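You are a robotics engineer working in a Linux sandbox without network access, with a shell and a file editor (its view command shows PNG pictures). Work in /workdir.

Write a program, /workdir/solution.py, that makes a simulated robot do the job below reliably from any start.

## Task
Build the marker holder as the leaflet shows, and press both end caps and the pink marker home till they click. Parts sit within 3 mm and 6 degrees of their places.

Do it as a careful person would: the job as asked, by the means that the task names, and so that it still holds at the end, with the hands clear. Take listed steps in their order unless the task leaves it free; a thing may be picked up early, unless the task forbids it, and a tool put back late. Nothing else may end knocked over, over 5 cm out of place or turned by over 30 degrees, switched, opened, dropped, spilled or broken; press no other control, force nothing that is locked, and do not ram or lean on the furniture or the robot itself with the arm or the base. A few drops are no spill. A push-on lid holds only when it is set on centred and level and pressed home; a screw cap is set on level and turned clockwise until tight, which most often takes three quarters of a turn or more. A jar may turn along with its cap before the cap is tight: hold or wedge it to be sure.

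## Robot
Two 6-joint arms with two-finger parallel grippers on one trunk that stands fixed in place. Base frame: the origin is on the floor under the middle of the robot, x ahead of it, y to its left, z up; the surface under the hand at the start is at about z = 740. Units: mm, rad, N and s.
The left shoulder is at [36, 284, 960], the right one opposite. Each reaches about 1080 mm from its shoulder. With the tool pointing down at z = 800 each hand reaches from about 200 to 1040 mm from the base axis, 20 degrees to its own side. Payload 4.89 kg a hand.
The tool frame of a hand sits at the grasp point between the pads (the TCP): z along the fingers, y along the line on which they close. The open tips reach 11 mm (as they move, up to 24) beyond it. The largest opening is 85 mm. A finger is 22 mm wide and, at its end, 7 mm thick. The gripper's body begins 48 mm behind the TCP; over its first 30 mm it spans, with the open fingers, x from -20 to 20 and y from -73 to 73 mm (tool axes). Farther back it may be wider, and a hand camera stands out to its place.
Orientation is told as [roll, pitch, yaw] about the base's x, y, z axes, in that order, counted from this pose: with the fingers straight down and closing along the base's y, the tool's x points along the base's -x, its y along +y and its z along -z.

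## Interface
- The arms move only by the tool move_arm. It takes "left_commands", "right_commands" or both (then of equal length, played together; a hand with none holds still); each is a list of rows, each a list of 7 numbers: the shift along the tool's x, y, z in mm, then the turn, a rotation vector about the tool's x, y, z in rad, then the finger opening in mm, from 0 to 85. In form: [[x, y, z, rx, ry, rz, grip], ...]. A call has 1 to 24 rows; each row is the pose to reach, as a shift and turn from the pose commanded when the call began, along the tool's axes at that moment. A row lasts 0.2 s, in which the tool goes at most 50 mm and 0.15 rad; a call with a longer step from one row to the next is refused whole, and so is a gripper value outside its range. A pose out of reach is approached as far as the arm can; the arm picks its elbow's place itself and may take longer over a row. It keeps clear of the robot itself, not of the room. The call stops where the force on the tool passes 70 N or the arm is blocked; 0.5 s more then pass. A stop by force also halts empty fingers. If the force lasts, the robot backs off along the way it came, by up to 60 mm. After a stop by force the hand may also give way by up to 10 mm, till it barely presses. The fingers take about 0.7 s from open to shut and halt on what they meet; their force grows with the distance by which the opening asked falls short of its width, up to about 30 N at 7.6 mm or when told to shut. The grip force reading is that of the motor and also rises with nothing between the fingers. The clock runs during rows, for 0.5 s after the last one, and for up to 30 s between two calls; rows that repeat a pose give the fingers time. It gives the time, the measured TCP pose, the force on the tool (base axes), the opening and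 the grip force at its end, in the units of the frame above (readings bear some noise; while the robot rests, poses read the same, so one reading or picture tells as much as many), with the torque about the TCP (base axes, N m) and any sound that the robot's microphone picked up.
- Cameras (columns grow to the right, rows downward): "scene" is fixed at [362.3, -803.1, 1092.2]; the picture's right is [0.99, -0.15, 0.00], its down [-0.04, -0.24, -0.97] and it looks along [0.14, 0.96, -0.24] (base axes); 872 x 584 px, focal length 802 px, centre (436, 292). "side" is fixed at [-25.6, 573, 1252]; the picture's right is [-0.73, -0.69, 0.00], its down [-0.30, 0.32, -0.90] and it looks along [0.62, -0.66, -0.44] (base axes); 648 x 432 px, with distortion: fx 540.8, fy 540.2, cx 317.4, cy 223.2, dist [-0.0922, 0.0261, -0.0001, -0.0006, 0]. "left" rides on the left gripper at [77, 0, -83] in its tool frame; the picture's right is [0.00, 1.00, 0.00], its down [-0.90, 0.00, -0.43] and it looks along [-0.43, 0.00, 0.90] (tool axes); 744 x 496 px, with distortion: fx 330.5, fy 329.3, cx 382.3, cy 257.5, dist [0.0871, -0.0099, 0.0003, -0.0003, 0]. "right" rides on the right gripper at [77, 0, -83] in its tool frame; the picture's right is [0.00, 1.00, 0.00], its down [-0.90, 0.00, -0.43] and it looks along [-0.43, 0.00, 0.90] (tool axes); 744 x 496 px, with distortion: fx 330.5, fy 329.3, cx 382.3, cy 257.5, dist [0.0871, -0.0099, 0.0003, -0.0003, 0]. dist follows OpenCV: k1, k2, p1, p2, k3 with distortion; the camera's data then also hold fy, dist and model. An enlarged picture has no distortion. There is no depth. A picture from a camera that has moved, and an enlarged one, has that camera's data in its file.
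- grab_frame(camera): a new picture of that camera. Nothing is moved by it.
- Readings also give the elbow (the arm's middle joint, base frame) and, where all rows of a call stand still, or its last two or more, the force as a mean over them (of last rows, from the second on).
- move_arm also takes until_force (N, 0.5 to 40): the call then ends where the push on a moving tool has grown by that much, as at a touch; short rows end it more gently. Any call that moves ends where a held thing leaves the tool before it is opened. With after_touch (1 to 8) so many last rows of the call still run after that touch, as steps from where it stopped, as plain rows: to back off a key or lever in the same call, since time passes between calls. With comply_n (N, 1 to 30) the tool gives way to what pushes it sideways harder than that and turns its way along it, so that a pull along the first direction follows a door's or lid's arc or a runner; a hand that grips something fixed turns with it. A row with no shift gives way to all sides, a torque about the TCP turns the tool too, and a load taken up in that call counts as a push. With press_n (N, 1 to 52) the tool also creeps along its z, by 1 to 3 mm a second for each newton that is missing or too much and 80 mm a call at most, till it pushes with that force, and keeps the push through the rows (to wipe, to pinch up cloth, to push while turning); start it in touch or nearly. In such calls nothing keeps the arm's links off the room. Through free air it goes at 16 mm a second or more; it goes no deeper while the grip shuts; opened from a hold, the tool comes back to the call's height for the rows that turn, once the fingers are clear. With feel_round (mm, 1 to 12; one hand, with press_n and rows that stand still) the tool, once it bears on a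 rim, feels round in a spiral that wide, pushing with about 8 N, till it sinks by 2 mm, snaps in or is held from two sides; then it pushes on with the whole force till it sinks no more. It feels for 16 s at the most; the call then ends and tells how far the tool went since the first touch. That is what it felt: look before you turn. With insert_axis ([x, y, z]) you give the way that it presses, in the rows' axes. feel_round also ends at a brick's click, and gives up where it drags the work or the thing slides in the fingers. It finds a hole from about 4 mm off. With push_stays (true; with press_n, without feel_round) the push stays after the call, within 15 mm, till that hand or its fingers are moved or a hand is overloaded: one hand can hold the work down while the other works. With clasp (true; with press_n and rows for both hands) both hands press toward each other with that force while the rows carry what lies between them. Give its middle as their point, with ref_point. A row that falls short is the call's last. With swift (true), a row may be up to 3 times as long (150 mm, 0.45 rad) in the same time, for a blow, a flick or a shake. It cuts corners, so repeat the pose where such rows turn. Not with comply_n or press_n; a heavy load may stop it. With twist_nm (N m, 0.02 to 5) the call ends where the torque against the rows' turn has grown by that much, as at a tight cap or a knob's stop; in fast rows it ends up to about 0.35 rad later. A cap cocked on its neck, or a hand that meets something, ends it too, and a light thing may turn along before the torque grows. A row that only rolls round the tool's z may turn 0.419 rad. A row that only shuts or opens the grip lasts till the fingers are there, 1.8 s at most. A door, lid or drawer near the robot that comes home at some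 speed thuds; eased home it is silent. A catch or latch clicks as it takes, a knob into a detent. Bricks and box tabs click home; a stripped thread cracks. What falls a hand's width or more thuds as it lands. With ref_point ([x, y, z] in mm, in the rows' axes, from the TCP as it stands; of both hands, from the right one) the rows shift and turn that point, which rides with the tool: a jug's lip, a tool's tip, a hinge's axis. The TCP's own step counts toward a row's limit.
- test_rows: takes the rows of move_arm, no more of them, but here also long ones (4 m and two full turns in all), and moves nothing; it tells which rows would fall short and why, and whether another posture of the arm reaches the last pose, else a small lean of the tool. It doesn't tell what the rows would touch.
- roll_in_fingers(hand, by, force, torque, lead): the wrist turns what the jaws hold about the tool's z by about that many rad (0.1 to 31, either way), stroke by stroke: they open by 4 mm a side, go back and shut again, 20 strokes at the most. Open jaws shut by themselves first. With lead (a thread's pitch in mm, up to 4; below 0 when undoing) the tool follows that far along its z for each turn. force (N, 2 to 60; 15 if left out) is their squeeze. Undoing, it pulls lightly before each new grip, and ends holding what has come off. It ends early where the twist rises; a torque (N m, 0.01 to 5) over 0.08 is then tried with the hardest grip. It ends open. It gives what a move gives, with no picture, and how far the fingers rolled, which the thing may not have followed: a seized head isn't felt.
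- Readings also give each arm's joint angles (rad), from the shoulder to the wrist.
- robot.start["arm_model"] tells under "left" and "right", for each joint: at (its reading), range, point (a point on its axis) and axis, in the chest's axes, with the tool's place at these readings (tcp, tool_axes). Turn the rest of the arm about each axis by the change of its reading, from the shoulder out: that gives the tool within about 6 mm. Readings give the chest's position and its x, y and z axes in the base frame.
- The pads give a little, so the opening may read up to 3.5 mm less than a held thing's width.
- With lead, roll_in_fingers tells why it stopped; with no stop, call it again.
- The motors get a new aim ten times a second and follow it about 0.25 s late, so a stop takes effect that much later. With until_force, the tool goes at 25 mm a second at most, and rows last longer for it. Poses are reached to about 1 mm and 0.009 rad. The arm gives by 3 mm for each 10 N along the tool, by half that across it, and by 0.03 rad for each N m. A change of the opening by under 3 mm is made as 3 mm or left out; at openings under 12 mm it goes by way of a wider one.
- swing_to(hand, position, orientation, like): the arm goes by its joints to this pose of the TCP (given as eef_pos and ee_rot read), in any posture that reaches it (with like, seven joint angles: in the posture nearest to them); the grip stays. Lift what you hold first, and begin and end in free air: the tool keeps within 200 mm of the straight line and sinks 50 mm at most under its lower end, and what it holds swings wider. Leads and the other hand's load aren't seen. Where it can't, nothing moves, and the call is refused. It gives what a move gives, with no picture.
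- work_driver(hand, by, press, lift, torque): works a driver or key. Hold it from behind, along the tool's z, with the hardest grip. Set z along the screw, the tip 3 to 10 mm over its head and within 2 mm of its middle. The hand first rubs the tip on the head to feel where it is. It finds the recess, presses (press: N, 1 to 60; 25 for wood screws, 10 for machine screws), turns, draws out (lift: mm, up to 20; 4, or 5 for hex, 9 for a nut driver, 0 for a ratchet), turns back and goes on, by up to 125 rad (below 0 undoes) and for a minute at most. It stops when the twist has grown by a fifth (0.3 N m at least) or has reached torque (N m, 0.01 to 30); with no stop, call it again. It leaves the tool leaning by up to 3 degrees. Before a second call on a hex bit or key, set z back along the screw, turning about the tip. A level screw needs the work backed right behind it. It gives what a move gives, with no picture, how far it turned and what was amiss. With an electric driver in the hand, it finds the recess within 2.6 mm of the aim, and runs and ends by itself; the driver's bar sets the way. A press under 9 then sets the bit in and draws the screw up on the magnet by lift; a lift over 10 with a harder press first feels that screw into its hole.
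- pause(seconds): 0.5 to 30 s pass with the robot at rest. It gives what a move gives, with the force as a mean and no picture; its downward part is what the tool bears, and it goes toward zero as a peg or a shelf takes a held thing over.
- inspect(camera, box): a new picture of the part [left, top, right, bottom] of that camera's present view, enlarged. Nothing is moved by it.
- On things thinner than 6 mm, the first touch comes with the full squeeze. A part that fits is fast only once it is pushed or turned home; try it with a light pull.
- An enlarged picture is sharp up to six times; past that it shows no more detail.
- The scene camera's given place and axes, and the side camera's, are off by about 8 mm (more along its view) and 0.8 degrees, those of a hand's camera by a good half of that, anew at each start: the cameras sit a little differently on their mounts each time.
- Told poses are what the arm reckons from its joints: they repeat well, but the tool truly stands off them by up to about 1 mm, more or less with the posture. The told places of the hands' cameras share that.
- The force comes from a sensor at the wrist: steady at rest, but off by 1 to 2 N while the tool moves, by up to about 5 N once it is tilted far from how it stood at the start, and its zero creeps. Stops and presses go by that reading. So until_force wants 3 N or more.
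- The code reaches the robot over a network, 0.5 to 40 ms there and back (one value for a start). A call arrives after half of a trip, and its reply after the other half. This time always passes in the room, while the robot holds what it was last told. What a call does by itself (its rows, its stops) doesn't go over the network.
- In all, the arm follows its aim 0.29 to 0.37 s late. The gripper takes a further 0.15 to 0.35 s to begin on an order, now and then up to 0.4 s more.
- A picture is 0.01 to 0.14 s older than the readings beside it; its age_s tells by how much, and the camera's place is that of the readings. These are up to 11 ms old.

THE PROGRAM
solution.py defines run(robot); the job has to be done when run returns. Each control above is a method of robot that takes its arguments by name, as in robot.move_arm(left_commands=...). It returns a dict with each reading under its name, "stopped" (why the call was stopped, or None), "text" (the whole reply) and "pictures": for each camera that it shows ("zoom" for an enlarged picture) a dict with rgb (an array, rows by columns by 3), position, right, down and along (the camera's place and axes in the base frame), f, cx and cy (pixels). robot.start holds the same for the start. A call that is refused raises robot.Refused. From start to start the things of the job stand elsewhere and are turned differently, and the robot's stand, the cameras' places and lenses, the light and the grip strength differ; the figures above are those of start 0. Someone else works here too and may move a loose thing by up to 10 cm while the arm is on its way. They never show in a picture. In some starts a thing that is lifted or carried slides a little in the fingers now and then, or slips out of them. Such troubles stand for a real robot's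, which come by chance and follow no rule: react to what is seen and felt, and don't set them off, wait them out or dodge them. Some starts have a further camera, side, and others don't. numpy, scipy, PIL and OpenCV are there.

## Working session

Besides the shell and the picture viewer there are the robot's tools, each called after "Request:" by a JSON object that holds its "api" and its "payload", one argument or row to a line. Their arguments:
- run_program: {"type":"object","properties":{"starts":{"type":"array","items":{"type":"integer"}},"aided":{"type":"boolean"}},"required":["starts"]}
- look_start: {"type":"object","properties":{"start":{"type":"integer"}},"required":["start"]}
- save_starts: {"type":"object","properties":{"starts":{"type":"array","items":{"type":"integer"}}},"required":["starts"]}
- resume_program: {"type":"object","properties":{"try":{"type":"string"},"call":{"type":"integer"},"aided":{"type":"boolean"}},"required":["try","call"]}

Start 0 reads:
time: 0.0
left_eef_pos: [522.8, 203.0, 1026.8]
left_ee_rot: [0.0, 0.0, 0.002]
left_wrist_force: [0.0, 0.0, 0.0]
left_torque: [0.0, 0.0, 0.0]
left_gripper_width: 85.1
left_grasp_force: 0.1
left_joint angles: [0.173, 0.044, 0.0, 1.826, 1.871, 1.571, 0.175]
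left_elbow: [77.0, 409.9, 1385.1]
right_eef_pos: [667.2, -303.2, 995.5]
right_ee_rot: [0.0, 0.0, 0.001]
right_wrist_force: [0.0, 0.0, 0.0]
right_torque: [0.0, 0.0, 0.0]
right_gripper_width: 85.1
right_grasp_force: 0.1
right_joint angles: [-0.03, 0.316, 0.0, 1.581, 1.899, 1.571, -0.03]
right_elbow: [192.9, -416.8, 1364.1]
chest position: [0.0, 0.0, 960.0]
chest axes: [[1.0, 0.0004, 0.0], [-0.0004, 1.0, 0.0], [0.0, 0.0, 1.0]]
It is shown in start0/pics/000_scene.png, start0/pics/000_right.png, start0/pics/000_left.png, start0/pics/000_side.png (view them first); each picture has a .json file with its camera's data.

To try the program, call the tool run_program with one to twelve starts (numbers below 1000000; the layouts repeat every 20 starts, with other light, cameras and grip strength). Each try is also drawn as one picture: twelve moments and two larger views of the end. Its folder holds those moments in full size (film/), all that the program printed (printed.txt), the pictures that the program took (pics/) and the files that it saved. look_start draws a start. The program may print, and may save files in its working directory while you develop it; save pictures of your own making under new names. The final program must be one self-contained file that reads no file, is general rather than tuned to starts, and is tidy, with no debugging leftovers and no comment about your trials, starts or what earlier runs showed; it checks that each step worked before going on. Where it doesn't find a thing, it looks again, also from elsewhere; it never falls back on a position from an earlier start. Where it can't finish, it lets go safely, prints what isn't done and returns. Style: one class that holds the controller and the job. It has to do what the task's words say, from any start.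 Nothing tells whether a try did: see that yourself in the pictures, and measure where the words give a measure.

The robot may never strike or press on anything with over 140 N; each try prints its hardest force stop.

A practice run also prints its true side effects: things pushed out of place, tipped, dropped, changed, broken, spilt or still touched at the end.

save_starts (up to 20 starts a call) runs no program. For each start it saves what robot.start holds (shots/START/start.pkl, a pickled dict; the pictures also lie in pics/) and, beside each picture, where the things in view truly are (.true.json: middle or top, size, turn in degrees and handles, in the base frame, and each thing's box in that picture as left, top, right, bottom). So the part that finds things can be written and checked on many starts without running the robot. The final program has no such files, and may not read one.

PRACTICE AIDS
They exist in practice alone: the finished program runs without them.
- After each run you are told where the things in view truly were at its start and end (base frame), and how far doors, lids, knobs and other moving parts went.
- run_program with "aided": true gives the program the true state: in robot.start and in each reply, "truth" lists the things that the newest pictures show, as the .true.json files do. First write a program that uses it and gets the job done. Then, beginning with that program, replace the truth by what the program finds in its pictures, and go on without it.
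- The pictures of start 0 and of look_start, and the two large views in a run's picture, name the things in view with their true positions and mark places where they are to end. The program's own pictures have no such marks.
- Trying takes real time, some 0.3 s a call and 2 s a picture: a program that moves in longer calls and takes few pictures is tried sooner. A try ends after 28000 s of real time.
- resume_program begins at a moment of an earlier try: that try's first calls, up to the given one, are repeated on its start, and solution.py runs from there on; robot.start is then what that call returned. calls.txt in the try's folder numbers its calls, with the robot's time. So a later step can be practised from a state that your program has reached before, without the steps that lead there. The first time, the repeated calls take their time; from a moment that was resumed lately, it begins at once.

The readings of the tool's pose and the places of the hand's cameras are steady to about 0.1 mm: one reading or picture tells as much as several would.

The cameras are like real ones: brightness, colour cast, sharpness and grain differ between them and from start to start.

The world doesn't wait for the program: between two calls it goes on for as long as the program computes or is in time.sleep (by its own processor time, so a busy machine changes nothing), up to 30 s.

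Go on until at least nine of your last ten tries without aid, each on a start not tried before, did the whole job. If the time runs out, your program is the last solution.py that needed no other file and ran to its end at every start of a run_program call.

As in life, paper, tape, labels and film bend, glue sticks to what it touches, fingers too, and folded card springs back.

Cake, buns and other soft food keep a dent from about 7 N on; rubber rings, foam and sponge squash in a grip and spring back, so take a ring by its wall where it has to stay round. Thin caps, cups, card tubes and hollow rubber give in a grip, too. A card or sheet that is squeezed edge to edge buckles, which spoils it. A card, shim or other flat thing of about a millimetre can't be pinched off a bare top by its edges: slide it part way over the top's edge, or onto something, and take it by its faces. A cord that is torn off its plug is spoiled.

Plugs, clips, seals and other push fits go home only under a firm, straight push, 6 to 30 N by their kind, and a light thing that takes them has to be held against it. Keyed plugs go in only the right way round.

```bash
cd /workdir; ls -laR . | head -50; for f in start0/pics/*.json; do echo $f; cat $f; echo; done; nproc; free -g; python3 -c "import cv2,scipy,numpy;print(cv2.__version__,scipy.__version__,numpy.__version__)"; pip list 2>/dev/null
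```

```text
.:
total 16
drwxr-xr-x  4 agent agent 4096 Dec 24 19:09 .
drwxr-xr-x 22 root  root  4096 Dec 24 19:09 ..
drwxr-xr-x  2 agent agent 4096 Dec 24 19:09 pics
drwxr-xr-x  3 agent agent 4096 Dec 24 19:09 start0

./pics:
total 8
drwxr-xr-x 2 agent agent 4096 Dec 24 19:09 .
drwxr-xr-x 4 agent agent 4096 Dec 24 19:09 ..

./start0:
total 12
drwxr-xr-x 3 agent agent 4096 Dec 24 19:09 .
drwxr-xr-x 4 agent agent 4096 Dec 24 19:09 ..
drwxr-xr-x 2 agent agent 4096 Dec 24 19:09 pics

./start0/pics:
total 2100
drwxr-xr-x 2 agent agent   4096 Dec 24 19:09 .
drwxr-xr-x 3 agent agent   4096 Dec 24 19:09 ..
-rw-r--r-- 1 agent agent    271 Jan  1  1970 000_left.json
-rw-r--r-- 1 agent agent 575387 Jan  1  1970 000_left.png
-rw-r--r-- 1 agent agent    273 Jan  1  1970 000_right.json
-rw-r--r-- 1 agent agent 420798 Jan  1  1970 000_right.png
-rw-r--r-- 1 agent agent    193 Jan  1  1970 000_scene.json
-rw-r--r-- 1 agent agent 745071 Jan  1  1970 000_scene.png
-rw-r--r-- 1 agent agent    276 Jan  1  1970 000_side.json
-rw-r--r-- 1 agent agent 380617 Jan  1  1970 000_side.png
start0/pics/000_left.json
{"position": [444.4, 203.1, 1109.4], "right": [-0.0025, 1.0, 0.0003], "down": [0.9023, 0.0021, 0.4311], "along": [0.431, 0.0012, -0.9023], "f": 330.5, "cx": 382.3, "cy": 257.5, "fy": 329.3, "dist": [0.0871, -0.0099, 0.0003, -0.0003, 0], "model": "radial", "age_s": 0.045}
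start0/pics/000_right.json
{"position": [590.6, -303.8, 1078.2], "right": [-0.0028, 1.0, -0.0001], "down": [0.9025, 0.0026, 0.4307], "along": [0.4307, 0.0011, -0.9025], "f": 330.5, "cx": 382.3, "cy": 257.5, "fy": 329.3, "dist": [0.0871, -0.0099, 0.0003, -0.0003, 0], "model": "radial", "age_s": 0.02}
start0/pics/000_scene.json
{"position": [362.3, -803.1, 1092.2], "right": [0.9892, -0.1468, 0.0], "down": [-0.0351, -0.2364, -0.971], "along": [0.1425, 0.9605, -0.239], "f": 802.3, "cx": 436.0, "cy": 292.0, "age_s": 0.1}
start0/pics/000_side.json
{"position": [-25.6, 573.0, 1252.0], "right": [-0.7281, -0.6855, 0.0], "down": [-0.2989, 0.3175, -0.8999], "along": [0.6169, -0.6552, -0.436], "f": 540.8, "cx": 317.4, "cy": 223.2, "fy": 540.2, "dist": [-0.0922, 0.0261, -0.0001, -0.0006, 0], "model": "radial", "age_s": 0.096}
2
               total        used        free      shared  buff/cache   available
Mem:               3           0           3           0           0           3
Swap:              0           0           0
4.12.0 1.16.1 2.3.5
```

View /workdir/start0/pics/000_scene.png

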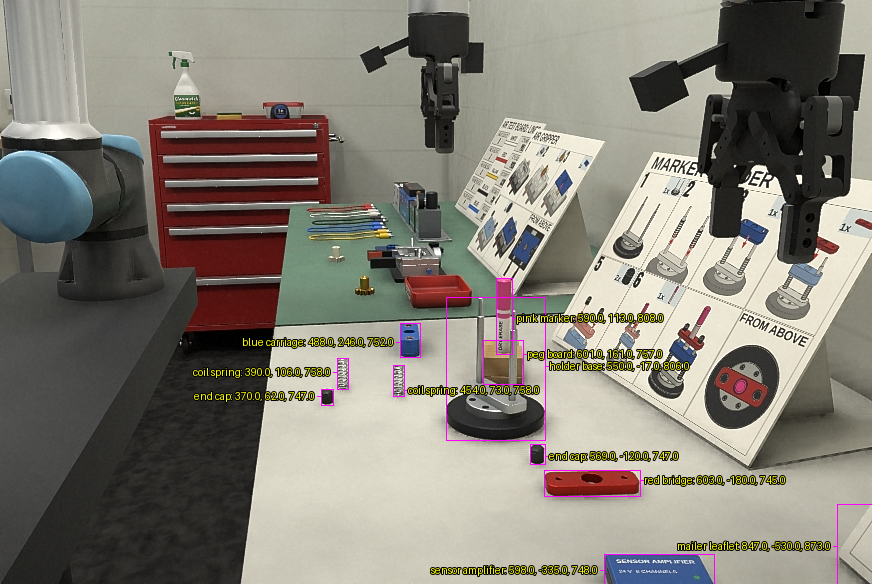

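View /workdir/start0/pics/000_right.png

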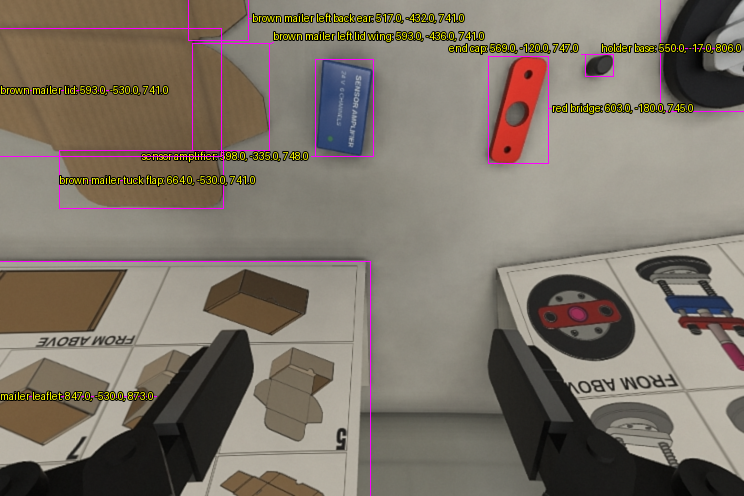

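View /workdir/start0/pics/000_left.png

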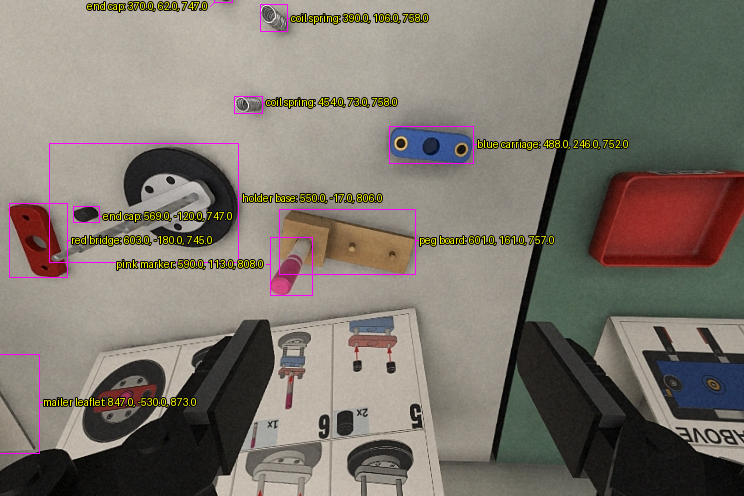

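View /workdir/start0/pics/000_side.png

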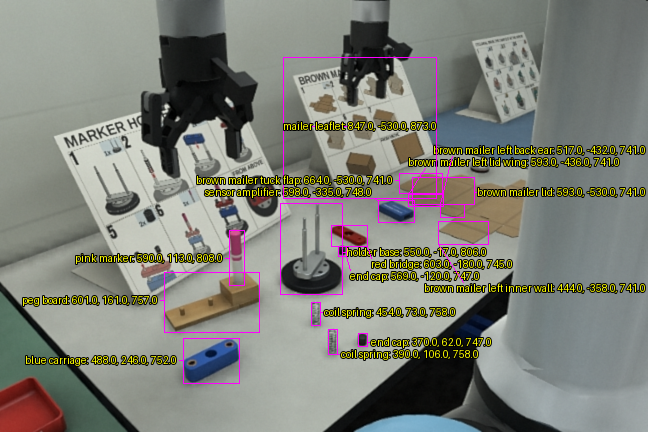

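Request:
{"api": "save_starts", "payload": {
  "starts": [0,1,2,3,4,5,6,7,8,9,10,11,12,13,14,15,16,17,18,19]
}}

```text
shots/0: start.pkl, pics/000_scene.true.json, pics/000_right.true.json, pics/000_left.true.json, pics/000_side.true.json
shots/1: start.pkl, pics/000_scene.true.json, pics/000_right.true.json, pics/000_left.true.json, pics/000_side.true.json
shots/2: start.pkl, pics/000_scene.true.json, pics/000_right.true.json, pics/000_left.true.json, pics/000_side.true.json
shots/3: start.pkl, pics/000_scene.true.json, pics/000_right.true.json, pics/000_left.true.json, pics/000_side.true.json
shots/4: start.pkl, pics/000_scene.true.json, pics/000_right.true.json, pics/000_left.true.json, pics/000_side.true.json
shots/5: start.pkl, pics/000_scene.true.json, pics/000_right.true.json, pics/000_left.true.json, pics/000_side.true.json
shots/6: start.pkl, pics/000_scene.true.json, pics/000_right.true.json, pics/000_left.true.json, pics/000_side.true.json
shots/7: start.pkl, pics/000_scene.true.json, pics/000_right.true.json, pics/000_left.true.json, pics/000_side.true.json
shots/8: start.pkl, pics/000_scene.true.json, pics/000_right.true.json, pics/000_left.true.json, pics/000_side.true.json
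shots/9: start.pkl, pics/000_scene.true.json, pics/000_right.true.json, pics/000_left.true.json, pics/000_side.true.json
shots/10: start.pkl, pics/000_scene.true.json, pics/000_right.true.json, pics/000_left.true.json, pics/000_side.true.json
shots/11: start.pkl, pics/000_scene.true.json, pics/000_right.true.json, pics/000_left.true.json, pics/000_side.true.json
shots/12: start.pkl, pics/000_scene.true.json, pics/000_right.true.json, pics/000_left.true.json, pics/000_side.true.json
shots/13: start.pkl, pics/000_scene.true.json, pics/000_right.true.json, pics/000_left.true.json, pics/000_side.true.json
shots/14: start.pkl, pics/000_scene.true.json, pics/000_right.true.json, pics/000_left.true.json, pics/000_side.true.json
shots/15: start.pkl, pics/000_scene.true.json, pics/000_right.true.json, pics/000_left.true.json, pics/000_side.true.json
shots/16: start.pkl, pics/000_scene.true.json, pics/000_right.true.json, pics/000_left.true.json, pics/000_side.true.json
shots/17: start.pkl, pics/000_scene.true.json, pics/000_right.true.json, pics/000_left.true.json, pics/000_side.true.json
shots/18: start.pkl, pics/000_scene.true.json, pics/000_right.true.json, pics/000_left.true.json, pics/000_side.true.json
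shots/19: start.pkl, pics/000_scene.true.json, pics/000_right.true.json, pics/000_left.true.json, pics/000_side.true.json
```

```bash
cd /workdir; ls -R shots | head -40; cat shots/0/pics/*scene*.true.json
```

```text
shots:
0
1
10
11
12
13
14
15
16
17
18
19
2
3
4
5
6
7
8
9

shots/0:
pics
start.pkl

shots/0/pics:
000_left.json
000_left.png
000_left.true.json
000_right.json
000_right.png
000_right.true.json
000_scene.json
000_scene.png
000_scene.true.json
000_side.json
000_side.png
000_side.true.json

{"time_s": 0.0, "things": [{"name": "holder base", "centre": [550.0, -17.0, 806.0], "size": [108.0, 108.0, 132.0], "yaw": 113.0, "tilt": 0, "foot_top_z": [740.0, 872.0], "box": [446, 297, 545, 440]}, {"name": "coil spring", "centre": [454.0, 73.0, 758.0], "size": [13.0, 12.0, 36.0], "yaw": 29.0, "tilt": 0, "foot_top_z": [740.0, 776.0], "box": [393, 365, 404, 396]}, {"name": "coil spring", "centre": [390.0, 106.0, 758.0], "size": [13.0, 12.0, 36.0], "yaw": 61.0, "tilt": 0, "foot_top_z": [740.0, 776.0], "box": [337, 358, 348, 389]}, {"name": "blue carriage", "centre": [488.0, 246.0, 752.0], "size": [80.0, 26.0, 24.0], "yaw": -96.0, "tilt": 0, "foot_top_z": [740.0, 764.0], "box": [400, 323, 420, 357]}, {"name": "red bridge", "centre": [603.0, -180.0, 745.0], "size": [84.0, 28.0, 10.0], "yaw": -6.0, "tilt": 0, "foot_top_z": [740.0, 750.0], "box": [544, 470, 640, 496]}, {"name": "end cap", "centre": [370.0, 62.0, 747.0], "size": [14.0, 14.0, 15.0], "yaw": -16.0, "tilt": 0, "foot_top_z": [740.0, 755.0], "box": [321, 389, 333, 405]}, {"name": "end cap", "centre": [569.0, -120.0, 747.0], "size": [14.0, 14.0, 15.0], "yaw": 96.0, "tilt": 0, "foot_top_z": [740.0, 755.0], "box": [530, 444, 545, 464]}, {"name": "pink marker", "centre": [590.0, 113.0, 808.0], "size": [18.0, 18.0, 118.0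], "yaw": -103.0, "tilt": 0, "foot_top_z": [749.0, 867.0], "box": [496, 278, 512, 354]}, {"name": "sensor amplifier", "centre": [598.0, -335.0, 748.0], "size": [70.0, 42.0, 17.0], "yaw": -10.0, "tilt": 0, "foot_top_z": [740.0, 757.0], "box": [604, 554, 714, 584]}, {"name": "peg board", "centre": [601.0, 161.0, 757.0], "size": [146.0, 48.0, 34.0], "yaw": -103.0, "tilt": 0, "foot_top_z": [740.0, 774.0], "box": [483, 340, 523, 384]}, {"name": "brown mailer left lid wing", "centre": [593.0, -436.0, 741.0], "handles": [[602.0, -415.0, 741.0]], "moves": "turns", "axis": [1.0, 0.0, 0.0], "pivot": [592.0, -457.0, 741.0], "now": 0.0, "shut_open": [90.0, 0.0]}, {"name": "brown mailer left back ear", "centre": [517.0, -432.0, 741.0], "handles": [[514.0, -417.0, 741.0]], "moves": "turns", "axis": [1.0, 0.0, 0.0], "pivot": [520.0, -451.0, 741.0], "now": 0.0, "shut_open": [90.0, 0.0]}, {"name": "mailer leaflet", "centre": [847.0, -530.0, 873.0], "size": [420.0, 193.0, 265.0], "yaw": -90.0, "tilt": 0, "foot_top_z": [740.0, 1005.0], "box": [837, 504, 872, 584]}, {"name": "brown mailer tuck flap", "centre": [664.0, -530.0, 741.0], "handles": [[682.0, -530.0, 741.0]], "moves": "turns", "axis": [0.0, -1.0, 0.0], "pivot": [638.0, -530.0, 741.0], "now": -0.0, "shut_open": [90.0, 0.0]}, {"name": "brown mailer left inner wall", "centre": [444.0, -358.0, 741.0], "handles": [[444.0, -337.0, 741.0]], "moves": "turns", "axis": [1.0, 0.0, 0.0], "pivot": [444.0, -386.0, 741.0], "now": -0.0, "shut_open": [90.0, 0.0]}, {"name": "brown mailer lid", "centre": [593.0, -530.0, 741.0], "moves": "turns", "axis": [0.0, -1.0, 0.0], "pivot": [548.0, -530.0, 741.0], "now": -0.0, "shut_open": [90.0, 0.0]}]}
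```

```bash
cd /workdir; cat > t.py <<'E'
import json,glob,pickle
names=["holder base","coil spring","blue carriage","red bridge","end cap","pink marker","peg board"]
allnames=set()
for s in range(20):
    seen={}
    for f in sorted(glob.glob(f'shots/{s}/pics/*.true.json')):
        for t in json.load(open(f))['things']:
            allnames.add(t['name'])
            seen[(t['name'],tuple(t['centre']))]=t
    st=pickle.load(open(f'shots/{s}/start.pkl','rb'))
    print('==',s,st['left_eef_pos'],st['right_eef_pos'],st['pictures']['scene']['position'],list(st['pictures']))
    for k,t in sorted(seen.items()):
        if t['name'] in names or ('size' in t and -420<t['centre'][1]<420): print('  ',t['name'],t['centre'],t.get('size'),t.get('yaw'),t.get('tilt'),t.get('foot_top_z'))
print(sorted(allnames))
print({k:v for k,v in st.items() if k!='pictures'})
E
python3 t.py
```

```text
== 0 [522.8, 203.0, 1026.8] [667.2, -303.2, 995.5] [ 362.3 -803.1 1092.2] ['scene', 'right', 'left', 'side']
   blue carriage [488.0, 246.0, 752.0] [80.0, 26.0, 24.0] -96.0 0 [740.0, 764.0]
   coil spring [390.0, 106.0, 758.0] [13.0, 12.0, 36.0] 61.0 0 [740.0, 776.0]
   coil spring [454.0, 73.0, 758.0] [13.0, 12.0, 36.0] 29.0 0 [740.0, 776.0]
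   end cap [370.0, 62.0, 747.0] [14.0, 14.0, 15.0] -16.0 0 [740.0, 755.0]
   end cap [569.0, -120.0, 747.0] [14.0, 14.0, 15.0] 96.0 0 [740.0, 755.0]
   holder base [550.0, -17.0, 806.0] [108.0, 108.0, 132.0] 113.0 0 [740.0, 872.0]
   peg board [601.0, 161.0, 757.0] [146.0, 48.0, 34.0] -103.0 0 [740.0, 774.0]
   pink marker [590.0, 113.0, 808.0] [18.0, 18.0, 118.0] -103.0 0 [749.0, 867.0]
   red bridge [603.0, -180.0, 745.0] [84.0, 28.0, 10.0] -6.0 0 [740.0, 750.0]
   sensor amplifier [598.0, -335.0, 748.0] [70.0, 42.0, 17.0] -10.0 0 [740.0, 757.0]
== 1 [646.6, 10.3, 993.6] [488.2, -425.4, 1033.1] [  68.7  -79.3 1689. ] ['scene', 'right', 'left', 'side']
   blue carriage [287.0, -22.0, 752.0] [80.0, 26.0, 24.0] 106.0 0 [740.0, 764.0]
   coil spring [524.0, 27.0, 758.0] [13.0, 12.0, 36.0] 90.0 0 [740.0, 776.0]
   coil spring [533.0, 165.0, 758.0] [13.0, 12.0, 36.0] 11.0 0 [740.0, 776.0]
   end cap [307.0, -311.0, 747.0] [14.0, 14.0, 15.0] -172.0 0 [740.0, 755.0]
   end cap [393.0, -334.0, 747.0] [14.0, 14.0, 15.0] 73.0 0 [740.0, 755.0]
   holder base [482.0, -158.0, 806.0] [108.0, 108.0, 132.0] -38.0 0 [740.0, 872.0]
   holder leaflet [700.0, -155.0, 873.0] [420.0, 193.0, 265.0] -85.0 0 [740.0, 1005.0]
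   peg board [451.0, 39.0, 757.0] [146.0, 48.0, 34.0] -99.0 0 [740.0, 774.0]
   pink marker [443.0, -9.0, 808.0] [18.0, 18.0, 118.0] -99.0 0 [749.0, 867.0]
   red bridge [356.0, -242.0, 745.0] [84.0, 28.0, 10.0] 83.0 0 [740.0, 750.0]
== 2 [619.1, 296.3, 1094.6] [524.0, -294.1, 998.7] [ 375.3  659.9 1464.4] ['scene', 'right', 'left', 'side']
   blue carriage [440.0, 224.0, 752.0] [80.0, 26.0, 24.0] -16.0 0 [740.0, 764.0]
   coil spring [352.0, -9.0, 758.0] [13.0, 12.0, 36.0] -68.0 0 [740.0, 776.0]
   coil spring [477.0, 151.0, 758.0] [13.0, 12.0, 36.0] 79.0 0 [740.0, 776.0]
   end cap [456.0, -196.0, 747.0] [14.0, 14.0, 15.0] -163.0 0 [740.0, 755.0]
   end cap [483.0, -91.0, 747.0] [14.0, 14.0, 15.0] 35.0 0 [740.0, 755.0]
   holder base [515.0, 39.0, 806.0] [108.0, 108.0, 132.0] -65.0 0 [740.0, 872.0]
   holder leaflet [724.0, -81.0, 873.0] [420.0, 193.0, 265.0] -85.0 0 [740.0, 1005.0]
   pink marker [537.0, 221.0, 808.0] [18.0, 18.0, 118.0] -124.0 0 [749.0, 867.0]
   red bridge [387.0, -110.0, 745.0] [84.0, 28.0, 10.0] 177.0 0 [740.0, 750.0]
   sensor amplifier [548.0, -335.0, 748.0] [70.0, 42.0, 17.0] -10.0 0 [740.0, 757.0]
== 3 [638.1, 229.8, 1000.2] [587.3, -279.5, 1071.8] [ 274.   -55.1 1654. ] ['scene', 'right', 'left', 'side']
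   blue carriage [621.0, 207.0, 752.0] [80.0, 26.0, 24.0] 141.0 0 [740.0, 764.0]
   coil spring [635.0, 10.0, 758.0] [13.0, 12.0, 36.0] -147.0 0 [740.0, 776.0]
   coil spring [759.0, 169.0, 767.0] [13.0, 12.0, 36.0] -126.0 0 [749.0, 785.0]
   end cap [722.0, -156.0, 747.0] [14.0, 14.0, 15.0] 130.0 0 [740.0, 755.0]
   end cap [737.0, -113.0, 747.0] [14.0, 14.0, 15.0] -59.0 0 [740.0, 755.0]
   holder base [590.0, -213.0, 806.0] [108.0, 108.0, 132.0] 39.0 0 [740.0, 872.0]
   peg board [730.0, 116.0, 757.0] [146.0, 48.0, 34.0] -109.0 0 [740.0, 774.0]
   pink marker [714.0, 69.0, 808.0] [18.0, 18.0, 118.0] -109.0 0 [749.0, 867.0]
   red bridge [645.0, -43.0, 745.0] [84.0, 28.0, 10.0] 169.0 0 [740.0, 750.0]
   sensor amplifier [698.0, -385.0, 748.0] [70.0, 42.0, 17.0] -10.0 0 [740.0, 757.0]
== 4 [610.6, 266.8, 1085.0] [654.9, -307.0, 1005.5] [ 488.3  584.4 1404.3] ['scene', 'right', 'left', 'side']
   blue carriage [755.0, -45.0, 752.0] [80.0, 26.0, 24.0] -159.0 0 [740.0, 764.0]
   coil spring [818.0, 224.0, 758.0] [13.0, 12.0, 36.0] 101.0 0 [740.0, 776.0]
   coil spring [935.0, -99.0, 758.0] [13.0, 12.0, 36.0] -85.0 0 [740.0, 776.0]
   end cap [896.0, -225.0, 747.0] [14.0, 14.0, 15.0] -62.0 0 [740.0, 755.0]
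   end cap [921.0, 221.0, 747.0] [14.0, 14.0, 15.0] 70.0 0 [740.0, 755.0]
   holder base [755.0, 117.0, 806.0] [108.0, 108.0, 132.0] -84.0 0 [740.0, 872.0]
   pink marker [868.0, 148.0, 808.0] [18.0, 18.0, 118.0] -90.0 0 [749.0, 867.0]
   red bridge [863.0, -137.0, 745.0] [84.0, 28.0, 10.0] -33.0 0 [740.0, 750.0]
   sensor amplifier [898.0, -385.0, 748.0] [70.0, 42.0, 17.0] -10.0 0 [740.0, 757.0]
== 5 [560.4, 12.3, 1093.4] [466.1, -429.4, 1039.1] [  68.9  -18.1 1766.7] ['scene', 'right', 'left', 'side']
   blue carriage [471.0, 110.0, 752.0] [80.0, 26.0, 24.0] -13.0 0 [740.0, 764.0]
   coil spring [320.0, 180.0, 758.0] [13.0, 12.0, 36.0] 171.0 0 [740.0, 776.0]
   coil spring [475.0, 38.0, 758.0] [13.0, 12.0, 36.0] -68.0 0 [740.0, 776.0]
   end cap [351.0, -67.0, 747.0] [14.0, 14.0, 15.0] -156.0 0 [740.0, 755.0]
   end cap [473.0, -260.0, 747.0] [14.0, 14.0, 15.0] -21.0 0 [740.0, 755.0]
   holder base [368.0, -216.0, 806.0] [108.0, 108.0, 132.0] 39.0 0 [740.0, 872.0]
   holder leaflet [695.0, 99.0, 873.0] [420.0, 193.0, 265.0] -93.0 0 [740.0, 1005.0]
   pink marker [408.0, 188.0, 808.0] [18.0, 18.0, 118.0] -95.0 0 [749.0, 867.0]
   red bridge [342.0, 22.0, 745.0] [84.0, 28.0, 10.0] 63.0 0 [740.0, 750.0]
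   sensor amplifier [498.0, -335.0, 748.0] [70.0, 42.0, 17.0] -10.0 0 [740.0, 757.0]
== 6 [613.9, 218.9, 989.0] [517.1, -357.4, 1063.7] [ 213.8  -24.8 1734.7] ['scene', 'right', 'left', 'side']
   blue carriage [312.0, 183.0, 752.0] [80.0, 26.0, 24.0] -23.0 0 [740.0, 764.0]
   coil spring [484.0, 21.0, 758.0] [13.0, 12.0, 36.0] 95.0 0 [740.0, 776.0]
   coil spring [538.0, 80.0, 758.0] [13.0, 12.0, 36.0] 120.0 0 [740.0, 776.0]
   end cap [462.0, -176.0, 747.0] [14.0, 14.0, 15.0] 1.0 0 [740.0, 755.0]
   end cap [572.0, 138.0, 747.0] [14.0, 14.0, 15.0] -6.0 0 [740.0, 755.0]
   holder base [336.0, -82.0, 806.0] [108.0, 108.0, 132.0] 25.0 0 [740.0, 872.0]
   holder leaflet [722.0, 37.0, 873.0] [420.0, 193.0, 265.0] -82.0 0 [740.0, 1005.0]
   peg board [439.0, 136.0, 757.0] [146.0, 48.0, 34.0] -121.0 0 [740.0, 774.0]
   pink marker [413.0, 94.0, 808.0] [18.0, 18.0, 118.0] -121.0 0 [749.0, 867.0]
   red bridge [471.0, -28.0, 745.0] [84.0, 28.0, 10.0] -16.0 0 [740.0, 750.0]
   sensor amplifier [498.0, -385.0, 748.0] [70.0, 42.0, 17.0] -10.0 0 [740.0, 757.0]
== 7 [541.2, 146.0, 1075.7] [479.2, -359.6, 997.6] [ 691.6 -589.9 1573.1] ['scene', 'right', 'left', 'side']
   blue carriage [480.0, 20.0, 752.0] [80.0, 26.0, 24.0] -24.0 0 [740.0, 764.0]
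   coil spring [394.0, 227.0, 758.0] [13.0, 12.0, 36.0] -36.0 0 [740.0, 776.0]
   coil spring [643.0, 3.0, 758.0] [13.0, 12.0, 36.0] -147.0 0 [740.0, 776.0]
   end cap [534.0, -91.0, 747.0] [14.0, 14.0, 15.0] -56.0 0 [740.0, 755.0]
   end cap [661.0, -146.0, 747.0] [14.0, 14.0, 15.0] 71.0 0 [740.0, 755.0]
   holder base [431.0, -119.0, 806.0] [108.0, 108.0, 132.0] -124.0 0 [740.0, 872.0]
   peg board [604.0, 179.0, 757.0] [146.0, 48.0, 34.0] -116.0 0 [740.0, 774.0]
   pink marker [583.0, 135.0, 808.0] [18.0, 18.0, 118.0] -116.0 0 [749.0, 867.0]
   red bridge [476.0, -258.0, 745.0] [84.0, 28.0, 10.0] -70.0 0 [740.0, 750.0]
== 8 [554.1, 84.3, 1059.7] [519.6, -314.2, 1022.6] [ 184.6 -109.4 1726.3] ['scene', 'right', 'left', 'side']
   blue carriage [291.0, 152.0, 752.0] [80.0, 26.0, 24.0] 85.0 0 [740.0, 764.0]
   coil spring [392.0, 216.0, 758.0] [13.0, 12.0, 36.0] -8.0 0 [740.0, 776.0]
   coil spring [489.0, 4.0, 758.0] [13.0, 12.0, 36.0] -119.0 0 [740.0, 776.0]
   end cap [367.0, -311.0, 747.0] [14.0, 14.0, 15.0] 154.0 0 [740.0, 755.0]
   end cap [458.0, -33.0, 747.0] [14.0, 14.0, 15.0] 48.0 0 [740.0, 755.0]
   holder base [540.0, -129.0, 806.0] [108.0, 108.0, 132.0] -72.0 0 [740.0, 872.0]
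   holder leaflet [764.0, 37.0, 873.0] [420.0, 193.0, 265.0] -99.0 0 [740.0, 1005.0]
   peg board [582.0, 134.0, 757.0] [146.0, 48.0, 34.0] -100.0 0 [740.0, 774.0]
   pink marker [573.0, 86.0, 808.0] [18.0, 18.0, 118.0] -100.0 0 [749.0, 867.0]
   red bridge [373.0, -79.0, 745.0] [84.0, 28.0, 10.0] 52.0 0 [740.0, 750.0]
== 9 [524.7, 295.4, 1042.5] [545.7, -127.4, 1077.3] [ 128.3  673.9 1428.8] ['scene', 'right', 'left', 'side']
   blue carriage [324.0, 220.0, 752.0] [80.0, 26.0, 24.0] 157.0 0 [740.0, 764.0]
   coil spring [365.0, 289.0, 758.0] [13.0, 12.0, 36.0] -124.0 0 [740.0, 776.0]
   coil spring [470.0, 193.0, 758.0] [13.0, 12.0, 36.0] -166.0 0 [740.0, 776.0]
   end cap [258.0, 3.0, 747.0] [14.0, 14.0, 15.0] -108.0 0 [740.0, 755.0]
   end cap [296.0, 135.0, 747.0] [14.0, 14.0, 15.0] -178.0 0 [740.0, 755.0]
   holder base [482.0, 90.0, 806.0] [108.0, 108.0, 132.0] 95.0 0 [740.0, 872.0]
   holder leaflet [717.0, 47.0, 873.0] [420.0, 193.0, 265.0] -109.0 0 [740.0, 1005.0]
   peg board [490.0, 303.0, 757.0] [146.0, 48.0, 34.0] -76.0 0 [740.0, 774.0]
   pink marker [502.0, 256.0, 808.0] [18.0, 18.0, 118.0] -76.0 0 [749.0, 867.0]
   red bridge [332.0, -168.0, 745.0] [84.0, 28.0, 10.0] -119.0 0 [740.0, 750.0]
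   sensor amplifier [498.0, -285.0, 748.0] [70.0, 42.0, 17.0] -10.0 0 [740.0, 757.0]
== 10 [699.5, 203.7, 995.7] [567.2, -315.3, 1087.5] [ 109.8 -623.6 1382.2] ['scene', 'right', 'left', 'side']
   blue carriage [573.0, 94.0, 752.0] [80.0, 26.0, 24.0] -111.0 0 [740.0, 764.0]
   coil spring [482.0, 72.0, 758.0] [13.0, 12.0, 36.0] 89.0 0 [740.0, 776.0]
   coil spring [497.0, 147.0, 758.0] [13.0, 12.0, 36.0] 104.0 0 [740.0, 776.0]
   end cap [528.0, -30.0, 747.0] [14.0, 14.0, 15.0] 59.0 0 [740.0, 755.0]
   end cap [598.0, -161.0, 747.0] [14.0, 14.0, 15.0] 65.0 0 [740.0, 755.0]
   holder base [395.0, -7.0, 806.0] [108.0, 108.0, 132.0] -5.0 0 [740.0, 872.0]
   holder leaflet [819.0, -21.0, 873.0] [420.0, 193.0, 265.0] -93.0 0 [740.0, 1005.0]
   peg board [515.0, 269.0, 757.0] [146.0, 48.0, 34.0] -90.0 0 [740.0, 774.0]
   pink marker [515.0, 220.0, 808.0] [18.0, 18.0, 118.0] -90.0 0 [749.0, 867.0]
   red bridge [419.0, -194.0, 745.0] [84.0, 28.0, 10.0] 177.0 0 [740.0, 750.0]
   sensor amplifier [598.0, -335.0, 748.0] [70.0, 42.0, 17.0] -10.0 0 [740.0, 757.0]
== 11 [558.1, 222.6, 1034.6] [576.8, -337.6, 1040.9] [ 209.3 -768.9 1345.1] ['scene', 'right', 'left', 'side']
   blue carriage [625.0, 271.0, 752.0] [80.0, 26.0, 24.0] -29.0 0 [740.0, 764.0]
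   coil spring [282.0, 138.0, 758.0] [13.0, 12.0, 36.0] -10.0 0 [740.0, 776.0]
   coil spring [296.0, 185.0, 758.0] [13.0, 12.0, 36.0] -88.0 0 [740.0, 776.0]
   end cap [355.0, -151.0, 747.0] [14.0, 14.0, 15.0] 15.0 0 [740.0, 755.0]
   end cap [490.0, -50.0, 747.0] [14.0, 14.0, 15.0] 92.0 0 [740.0, 755.0]
   holder base [310.0, 30.0, 806.0] [108.0, 108.0, 132.0] 128.0 0 [740.0, 872.0]
   holder leaflet [726.0, -28.0, 873.0] [420.0, 193.0, 265.0] -81.0 0 [740.0, 1005.0]
   peg board [466.0, 204.0, 757.0] [146.0, 48.0, 34.0] -84.0 0 [740.0, 774.0]
   pink marker [471.0, 155.0, 808.0] [18.0, 18.0, 118.0] -84.0 0 [749.0, 867.0]
   red bridge [446.0, -164.0, 745.0] [84.0, 28.0, 10.0] -53.0 0 [740.0, 750.0]
   sensor amplifier [498.0, -385.0, 748.0] [70.0, 42.0, 17.0] -10.0 0 [740.0, 757.0]
== 12 [630.4, 229.3, 1014.8] [645.7, -399.2, 1080.2] [ 199.8  665.  1513.4] ['scene', 'right', 'left', 'side']
   blue carriage [348.0, 284.0, 752.0] [80.0, 26.0, 24.0] 95.0 0 [740.0, 764.0]
   coil spring [394.0, -6.0, 758.0] [13.0, 12.0, 36.0] 140.0 0 [740.0, 776.0]
   coil spring [600.0, 203.0, 758.0] [13.0, 12.0, 36.0] -45.0 0 [740.0, 776.0]
   end cap [308.0, -99.0, 747.0] [14.0, 14.0, 15.0] -139.0 0 [740.0, 755.0]
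   end cap [621.0, 137.0, 747.0] [14.0, 14.0, 15.0] -160.0 0 [740.0, 755.0]
   holder base [484.0, -27.0, 806.0] [108.0, 108.0, 132.0] -80.0 0 [740.0, 872.0]
   holder leaflet [752.0, 63.0, 873.0] [420.0, 193.0, 265.0] -90.0 0 [740.0, 1005.0]
   peg board [411.0, 141.0, 757.0] [146.0, 48.0, 34.0] -120.0 0 [740.0, 774.0]
   pink marker [386.0, 98.0, 808.0] [18.0, 18.0, 118.0] -120.0 0 [749.0, 867.0]
   red bridge [482.0, -207.0, 745.0] [84.0, 28.0, 10.0] -162.0 0 [740.0, 750.0]
   sensor amplifier [548.0, -335.0, 748.0] [70.0, 42.0, 17.0] -10.0 0 [740.0, 757.0]
== 13 [542.3, 142.8, 1086.6] [523.1, -397.4, 1022.5] [ 127.9  -94.6 1686. ] ['scene', 'right', 'left', 'side']
   blue carriage [328.0, -140.0, 752.0] [80.0, 26.0, 24.0] -1.0 0 [740.0, 764.0]
   coil spring [386.0, 214.0, 758.0] [13.0, 12.0, 36.0] -174.0 0 [740.0, 776.0]
   coil spring [516.0, 0.0, 758.0] [13.0, 12.0, 36.0] 172.0 0 [740.0, 776.0]
   end cap [381.0, -289.0, 747.0] [14.0, 14.0, 15.0] 160.0 0 [740.0, 755.0]
   end cap [465.0, -194.0, 747.0] [14.0, 14.0, 15.0] -155.0 0 [740.0, 755.0]
   holder base [461.0, -94.0, 806.0] [108.0, 108.0, 132.0] -94.0 0 [740.0, 872.0]
   pink marker [516.0, 167.0, 808.0] [18.0, 18.0, 118.0] -73.0 0 [749.0, 867.0]
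   red bridge [397.0, 67.0, 745.0] [84.0, 28.0, 10.0] 161.0 0 [740.0, 750.0]
   sensor amplifier [548.0, -385.0, 748.0] [70.0, 42.0, 17.0] -10.0 0 [740.0, 757.0]
== 14 [519.8, 211.0, 1083.3] [535.0, -167.9, 1072.0] [ 122.9  140.1 1674.2] ['scene', 'right', 'left', 'side']
   blue carriage [469.0, 257.0, 752.0] [80.0, 26.0, 24.0] -97.0 0 [740.0, 764.0]
   coil spring [437.0, 324.0, 758.0] [13.0, 12.0, 36.0] 52.0 0 [740.0, 776.0]
   coil spring [458.0, 155.0, 758.0] [13.0, 12.0, 36.0] -86.0 0 [740.0, 776.0]
   end cap [470.0, 53.0, 747.0] [14.0, 14.0, 15.0] 79.0 0 [740.0, 755.0]
   end cap [472.0, -120.0, 747.0] [14.0, 14.0, 15.0] 154.0 0 [740.0, 755.0]
   holder base [376.0, 8.0, 806.0] [108.0, 108.0, 132.0] -110.0 0 [740.0, 872.0]
   holder leaflet [761.0, 32.0, 873.0] [420.0, 193.0, 265.0] -91.0 0 [740.0, 1005.0]
   peg board [551.0, 205.0, 757.0] [146.0, 48.0, 34.0] -76.0 0 [740.0, 774.0]
   pink marker [563.0, 157.0, 808.0] [18.0, 18.0, 118.0] -76.0 0 [749.0, 867.0]
   red bridge [573.0, 17.0, 745.0] [84.0, 28.0, 10.0] 116.0 0 [740.0, 750.0]
   sensor amplifier [548.0, -335.0, 748.0] [70.0, 42.0, 17.0] -10.0 0 [740.0, 757.0]
== 15 [555.7, 72.2, 1049.1] [675.0, -414.3, 1007.7] [ 263.8  -79.1 1750. ] ['scene', 'right', 'left', 'side']
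   blue carriage [343.0, 72.0, 752.0] [80.0, 26.0, 24.0] -125.0 0 [740.0, 764.0]
   coil spring [409.0, -208.0, 758.0] [13.0, 12.0, 36.0] -130.0 0 [740.0, 776.0]
   coil spring [418.0, 172.0, 758.0] [13.0, 12.0, 36.0] 56.0 0 [740.0, 776.0]
   end cap [344.0, -36.0, 747.0] [14.0, 14.0, 15.0] -127.0 0 [740.0, 755.0]
   end cap [467.0, -319.0, 747.0] [14.0, 14.0, 15.0] -135.0 0 [740.0, 755.0]
   holder base [462.0, -82.0, 806.0] [108.0, 108.0, 132.0] 29.0 0 [740.0, 872.0]
   holder leaflet [768.0, -3.0, 873.0] [420.0, 193.0, 265.0] -93.0 0 [740.0, 1005.0]
   peg board [503.0, 130.0, 757.0] [146.0, 48.0, 34.0] -89.0 0 [740.0, 774.0]
   pink marker [504.0, 81.0, 808.0] [18.0, 18.0, 118.0] -89.0 0 [749.0, 867.0]
   red bridge [601.0, -189.0, 745.0] [84.0, 28.0, 10.0] 118.0 0 [740.0, 750.0]
== 16 [555.3, 259.1, 1023.9] [637.1, -324.3, 1019.2] [ 282.  -869.3 1187. ] ['scene', 'right', 'left', 'side']
   blue carriage [498.0, -121.0, 752.0] [80.0, 26.0, 24.0] -77.0 0 [740.0, 764.0]
   coil spring [380.0, 131.0, 758.0] [13.0, 12.0, 36.0] 14.0 0 [740.0, 776.0]
   coil spring [486.0, 135.0, 758.0] [13.0, 12.0, 36.0] 132.0 0 [740.0, 776.0]
   end cap [240.0, -16.0, 747.0] [14.0, 14.0, 15.0] -10.0 0 [740.0, 755.0]
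   end cap [246.0, -72.0, 747.0] [14.0, 14.0, 15.0] 94.0 0 [740.0, 755.0]
   holder base [387.0, -7.0, 806.0] [108.0, 108.0, 132.0] 172.0 0 [740.0, 872.0]
   holder leaflet [712.0, -75.0, 873.0] [420.0, 193.0, 265.0] -77.0 0 [740.0, 1005.0]
   peg board [378.0, 236.0, 757.0] [146.0, 48.0, 34.0] -100.0 0 [740.0, 774.0]
   pink marker [369.0, 187.0, 808.0] [18.0, 18.0, 118.0] -100.0 0 [749.0, 867.0]
   red bridge [316.0, -124.0, 745.0] [84.0, 28.0, 10.0] 24.0 0 [740.0, 750.0]
   sensor amplifier [498.0, -385.0, 748.0] [70.0, 42.0, 17.0] -10.0 0 [740.0, 757.0]
== 17 [632.7, 269.9, 1006.5] [675.0, -329.6, 1089.1] [ 578.1  -31.9 1697.9] ['scene', 'right', 'left', 'side']
   blue carriage [645.0, 153.0, 752.0] [80.0, 26.0, 24.0] 71.0 0 [740.0, 764.0]
   coil spring [733.0, 126.0, 758.0] [13.0, 12.0, 36.0] 86.0 0 [740.0, 776.0]
   coil spring [892.0, 145.0, 758.0] [13.0, 12.0, 36.0] -99.0 0 [740.0, 776.0]
   end cap [674.0, -169.0, 747.0] [14.0, 14.0, 15.0] 27.0 0 [740.0, 755.0]
   end cap [785.0, 112.0, 747.0] [14.0, 14.0, 15.0] 98.0 0 [740.0, 755.0]
   holder base [805.0, 5.0, 806.0] [108.0, 108.0, 132.0] -96.0 0 [740.0, 872.0]
   peg board [855.0, 277.0, 757.0] [146.0, 48.0, 34.0] -112.0 0 [740.0, 774.0]
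   pink marker [837.0, 232.0, 808.0] [18.0, 18.0, 118.0] -112.0 0 [749.0, 867.0]
   red bridge [737.0, -177.0, 745.0] [84.0, 28.0, 10.0] -82.0 0 [740.0, 750.0]
   sensor amplifier [848.0, -335.0, 748.0] [70.0, 42.0, 17.0] -10.0 0 [740.0, 757.0]
== 18 [622.0, 153.9, 1062.1] [590.5, -350.3, 1013.3] [7.8600e+01 4.0000e-01 1.7478e+03] ['scene', 'right', 'left', 'side']
   blue carriage [546.0, 162.0, 752.0] [80.0, 26.0, 24.0] -155.0 0 [740.0, 764.0]
   coil spring [245.0, 173.0, 758.0] [13.0, 12.0, 36.0] 160.0 0 [740.0, 776.0]
   coil spring [378.0, 211.0, 758.0] [13.0, 12.0, 36.0] -98.0 0 [740.0, 776.0]
   end cap [396.0, -199.0, 747.0] [14.0, 14.0, 15.0] 90.0 0 [740.0, 755.0]
   end cap [464.0, 8.0, 747.0] [14.0, 14.0, 15.0] -54.0 0 [740.0, 755.0]
   holder base [341.0, 22.0, 806.0] [108.0, 108.0, 132.0] 70.0 0 [740.0, 872.0]
   holder leaflet [719.0, -85.0, 873.0] [420.0, 193.0, 265.0] -95.0 0 [740.0, 1005.0]
   peg board [451.0, 188.0, 757.0] [146.0, 48.0, 34.0] -79.0 0 [740.0, 774.0]
   pink marker [460.0, 140.0, 808.0] [18.0, 18.0, 118.0] -79.0 0 [749.0, 867.0]
   red bridge [381.0, -120.0, 745.0] [84.0, 28.0, 10.0] 140.0 0 [740.0, 750.0]
   sensor amplifier [498.0, -385.0, 748.0] [70.0, 42.0, 17.0] -10.0 0 [740.0, 757.0]
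== 19 [526.7, 191.6, 1080.2] [714.4, -367.1, 1027.7] [ 4.9360e+02 -9.0000e-01  1.8169e+03] ['scene', 'right', 'left', 'side']
   blue carriage [398.0, 237.0, 752.0] [80.0, 26.0, 24.0] 145.0 0 [740.0, 764.0]
   coil spring [479.0, 291.0, 758.0] [13.0, 12.0, 36.0] 168.0 0 [740.0, 776.0]
   coil spring [570.0, 45.0, 758.0] [13.0, 12.0, 36.0] 14.0 0 [740.0, 776.0]
   end cap [545.0, -152.0, 747.0] [14.0, 14.0, 15.0] 64.0 0 [740.0, 755.0]
   end cap [578.0, 11.0, 747.0] [14.0, 14.0, 15.0] 76.0 0 [740.0, 755.0]
   holder base [376.0, 93.0, 806.0] [108.0, 108.0, 132.0] -22.0 0 [740.0, 872.0]
   holder leaflet [753.0, -105.0, 873.0] [420.0, 193.0, 265.0] -86.0 0 [740.0, 1005.0]
   peg board [522.0, 149.0, 757.0] [146.0, 48.0, 34.0] -77.0 0 [740.0, 774.0]
   pink marker [533.0, 102.0, 808.0] [18.0, 18.0, 118.0] -77.0 0 [749.0, 867.0]
   red bridge [419.0, -43.0, 745.0] [84.0, 28.0, 10.0] -159.0 0 [740.0, 750.0]
   sensor amplifier [548.0, -385.0, 748.0] [70.0, 42.0, 17.0] -10.0 0 [740.0, 757.0]
['blue carriage', 'brown mailer', 'brown mailer back wall', 'brown mailer front wall', 'brown mailer left back ear', 'brown mailer left front ear', 'brown mailer left inner wall', 'brown mailer left lid wing', 'brown mailer left outer wall', 'brown mailer left wall top', 'brown mailer lid', 'brown mailer tuck flap', 'coil spring', 'end cap', 'holder base', 'holder leaflet', 'mailer leaflet', 'peg board', 'pinion', 'pink marker', 'red bridge', 'scrap tray', 'sensor amplifier']
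{'stopped': None, 'text': 'time: 0.0\nleft_eef_pos: [526.7, 191.6, 1080.2]\nleft_ee_rot: [0.0, 0.0, 0.0]\nleft_wrist_force: [0.0, 0.0, 0.0]\nleft_torque: [0.0, 0.0, 0.0]\nleft_gripper_width: 85.2\nleft_grasp_force: 0.0\nleft_joint angles: [0.194, 0.035, 0.0, 1.695, 1.73, 1.571, 0.194]\nleft_elbow: [73.0, 409.8, 1384.9]\nright_eef_pos: [714.4, -367.1, 1027.7]\nright_ee_rot: [-0.002, 0.0, 0.002]\nright_wrist_force: [0.0, 0.0, 0.0]\nright_torque: [0.0, 0.0, 0.0]\nright_gripper_width: 85.2\nright_grasp_force: 0.1\nright_joint angles: [-0.124, 0.384, 0.0, 1.403, 1.789, 1.573, -0.126]\nright_elbow: [219.1, -433.0, 1354.2]\nchest position: [0.1, 0.1, 960.0]\nchest axes: [[1.0, 0.0004, 0.0], [-0.0004, 1.0, 0.0], [0.0, 0.0, 1.0]]', 'time': 0.0, 'left_eef_pos': [526.7, 191.6, 1080.2], 'left_ee_rot': [0.0, 0.0, 0.0], 'left_wrist_force': [0.0, 0.0, 0.0], 'left_torque': [0.0, 0.0, 0.0], 'left_gripper_width': 85.2, 'left_grasp_force': 0.0, 'left_joint angles': [0.194, 0.035, 0.0, 1.695, 1.73, 1.571, 0.194], 'left_elbow': [73.0, 409.8, 1384.9], 'right_eef_pos': [714.4, -367.1, 1027.7], 'right_ee_rot': [-0.002, 0.0, 0.002], 'right_wrist_force': [0.0, 0.0, 0.0], 'right_torque': [0.0, 0.0, 0.0], 'right_gripper_width': 85.2, 'right_grasp_force': 0.1, 'right_joint angles': [-0.124, 0.384, 0.0, 1.403, 1.789, 1.573, -0.126], 'right_elbow': [219.1, -433.0, 1354.2], 'chest position': [0.1, 0.1, 960.0], 'chest axes': [[1.0, 0.0004, 0.0], [-0.0004, 1.0, 0.0], [0.0, 0.0, 1.0]], 'arm_model': {'left': {'at': [0.19426, 0.03526, 0.0, 1.69489, 1.72997, 1.57062, 0.1946], 'range': [[-2.96706, 2.96706], [-1.65806, 1.95477], [0.0, 0.0], [0.03491, 2.86234], [-1.15192, 4.76475], [-2.96706, 2.96706], [-3.05433, 3.05433]], 'point': [[60.0, 420.0, 0.0], [33.4, 284.6, 0.0], [33.4, 284.6, 0.0], [73.4, 410.2, 424.7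], [453.1, 335.5, 362.5], [428.6, 210.9, 362.5], [526.7, 191.6, 262.5]], 'axis': [[0.0, 0.0, -1.0], [0.193, 0.9812, 0.0], [0.0, 0.0, 0.0], [0.193, 0.9812, 0.0], [-0.193, -0.9812, 0.0], [0.9812, -0.193, -0.0002], [0.0002, 0.0, 1.0]], 'slides': [False, False, False, False, False, False, False], 'tcp': [526.7, 191.6, 120.4], 'tool_axes': [[-1.0, -0.0003, 0.0002], [-0.0003, 1.0, 0.0], [-0.0002, 0.0, -1.0]]}, 'right': {'at': [-0.12444, 0.38485, 0.0, 1.40272, 1.78861, 1.57307, -0.12531], 'range': [[-2.96706, 2.96706], [-1.65806, 1.95477], [0.0, 0.0], [0.03491, 2.86234], [-1.15192, 4.76475], [-2.96706, 2.96706], [-3.05433, 3.05433]], 'point': [[60.0, -420.0, 0.0], [77.1, -283.1, 0.0], [77.1, -283.1, 0.0], [219.2, -432.9, 393.9], [599.0, -480.4, 309.6], [614.8, -354.4, 309.6], [714.1, -367.0, 209.7]], 'axis': [[0.0, 0.0, 1.0], [0.1242, 0.9923, 0.0], [0.0, 0.0, 0.0], [0.1242, 0.9923, 0.0], [-0.1242, -0.9923, 0.0], [-0.9923, 0.1242, -0.0011], [0.0008, -0.0024, -1.0]], 'slides': [False, False, False, False, False, False, False], 'tcp': [714.2, -367.4, 67.7], 'tool_axes': [[-1.0, -0.0009, -0.0008], [-0.0009, 1.0, -0.0024], [0.0008, -0.0024, -1.0]]}}}
```

```bash
cd /workdir; mkdir -p my; cat > mont.py <<'E'
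import cv2,numpy as np,sys
def mont(files,out,cols,w):
    ims=[]
    for f in files:
        im=cv2.imread(f) if isinstance(f,str) else f
        h=int(im.shape[0]*w/im.shape[1]); ims.append(cv2.resize(im,(w,h),interpolation=cv2.INTER_AREA))
    H=max(i.shape[0] for i in ims)
    ims=[cv2.copyMakeBorder(i,0,H-i.shape[0],0,0,cv2.BORDER_CONSTANT) for i in ims]
    while len(ims)%cols: ims.append(np.zeros_like(ims[0]))
    cv2.imwrite(out,np.vstack([np.hstack(ims[i:i+cols]) for i in range(0,len(ims),cols)]))
if __name__=='__main__':
    mont(sys.argv[4:],sys.argv[1],int(sys.argv[2]),int(sys.argv[3]))
E
python3 mont.py my/m1.png 3 640 $(for i in 1 2 3 4 5 6 7 8 9; do echo shots/$i/pics/000_scene.png; done)
python3 mont.py my/m2.png 3 640 $(for i in 10 11 12 13 14 15 16 17 18 19; do echo shots/$i/pics/000_scene.png; done)
```

```text
(no output)
```

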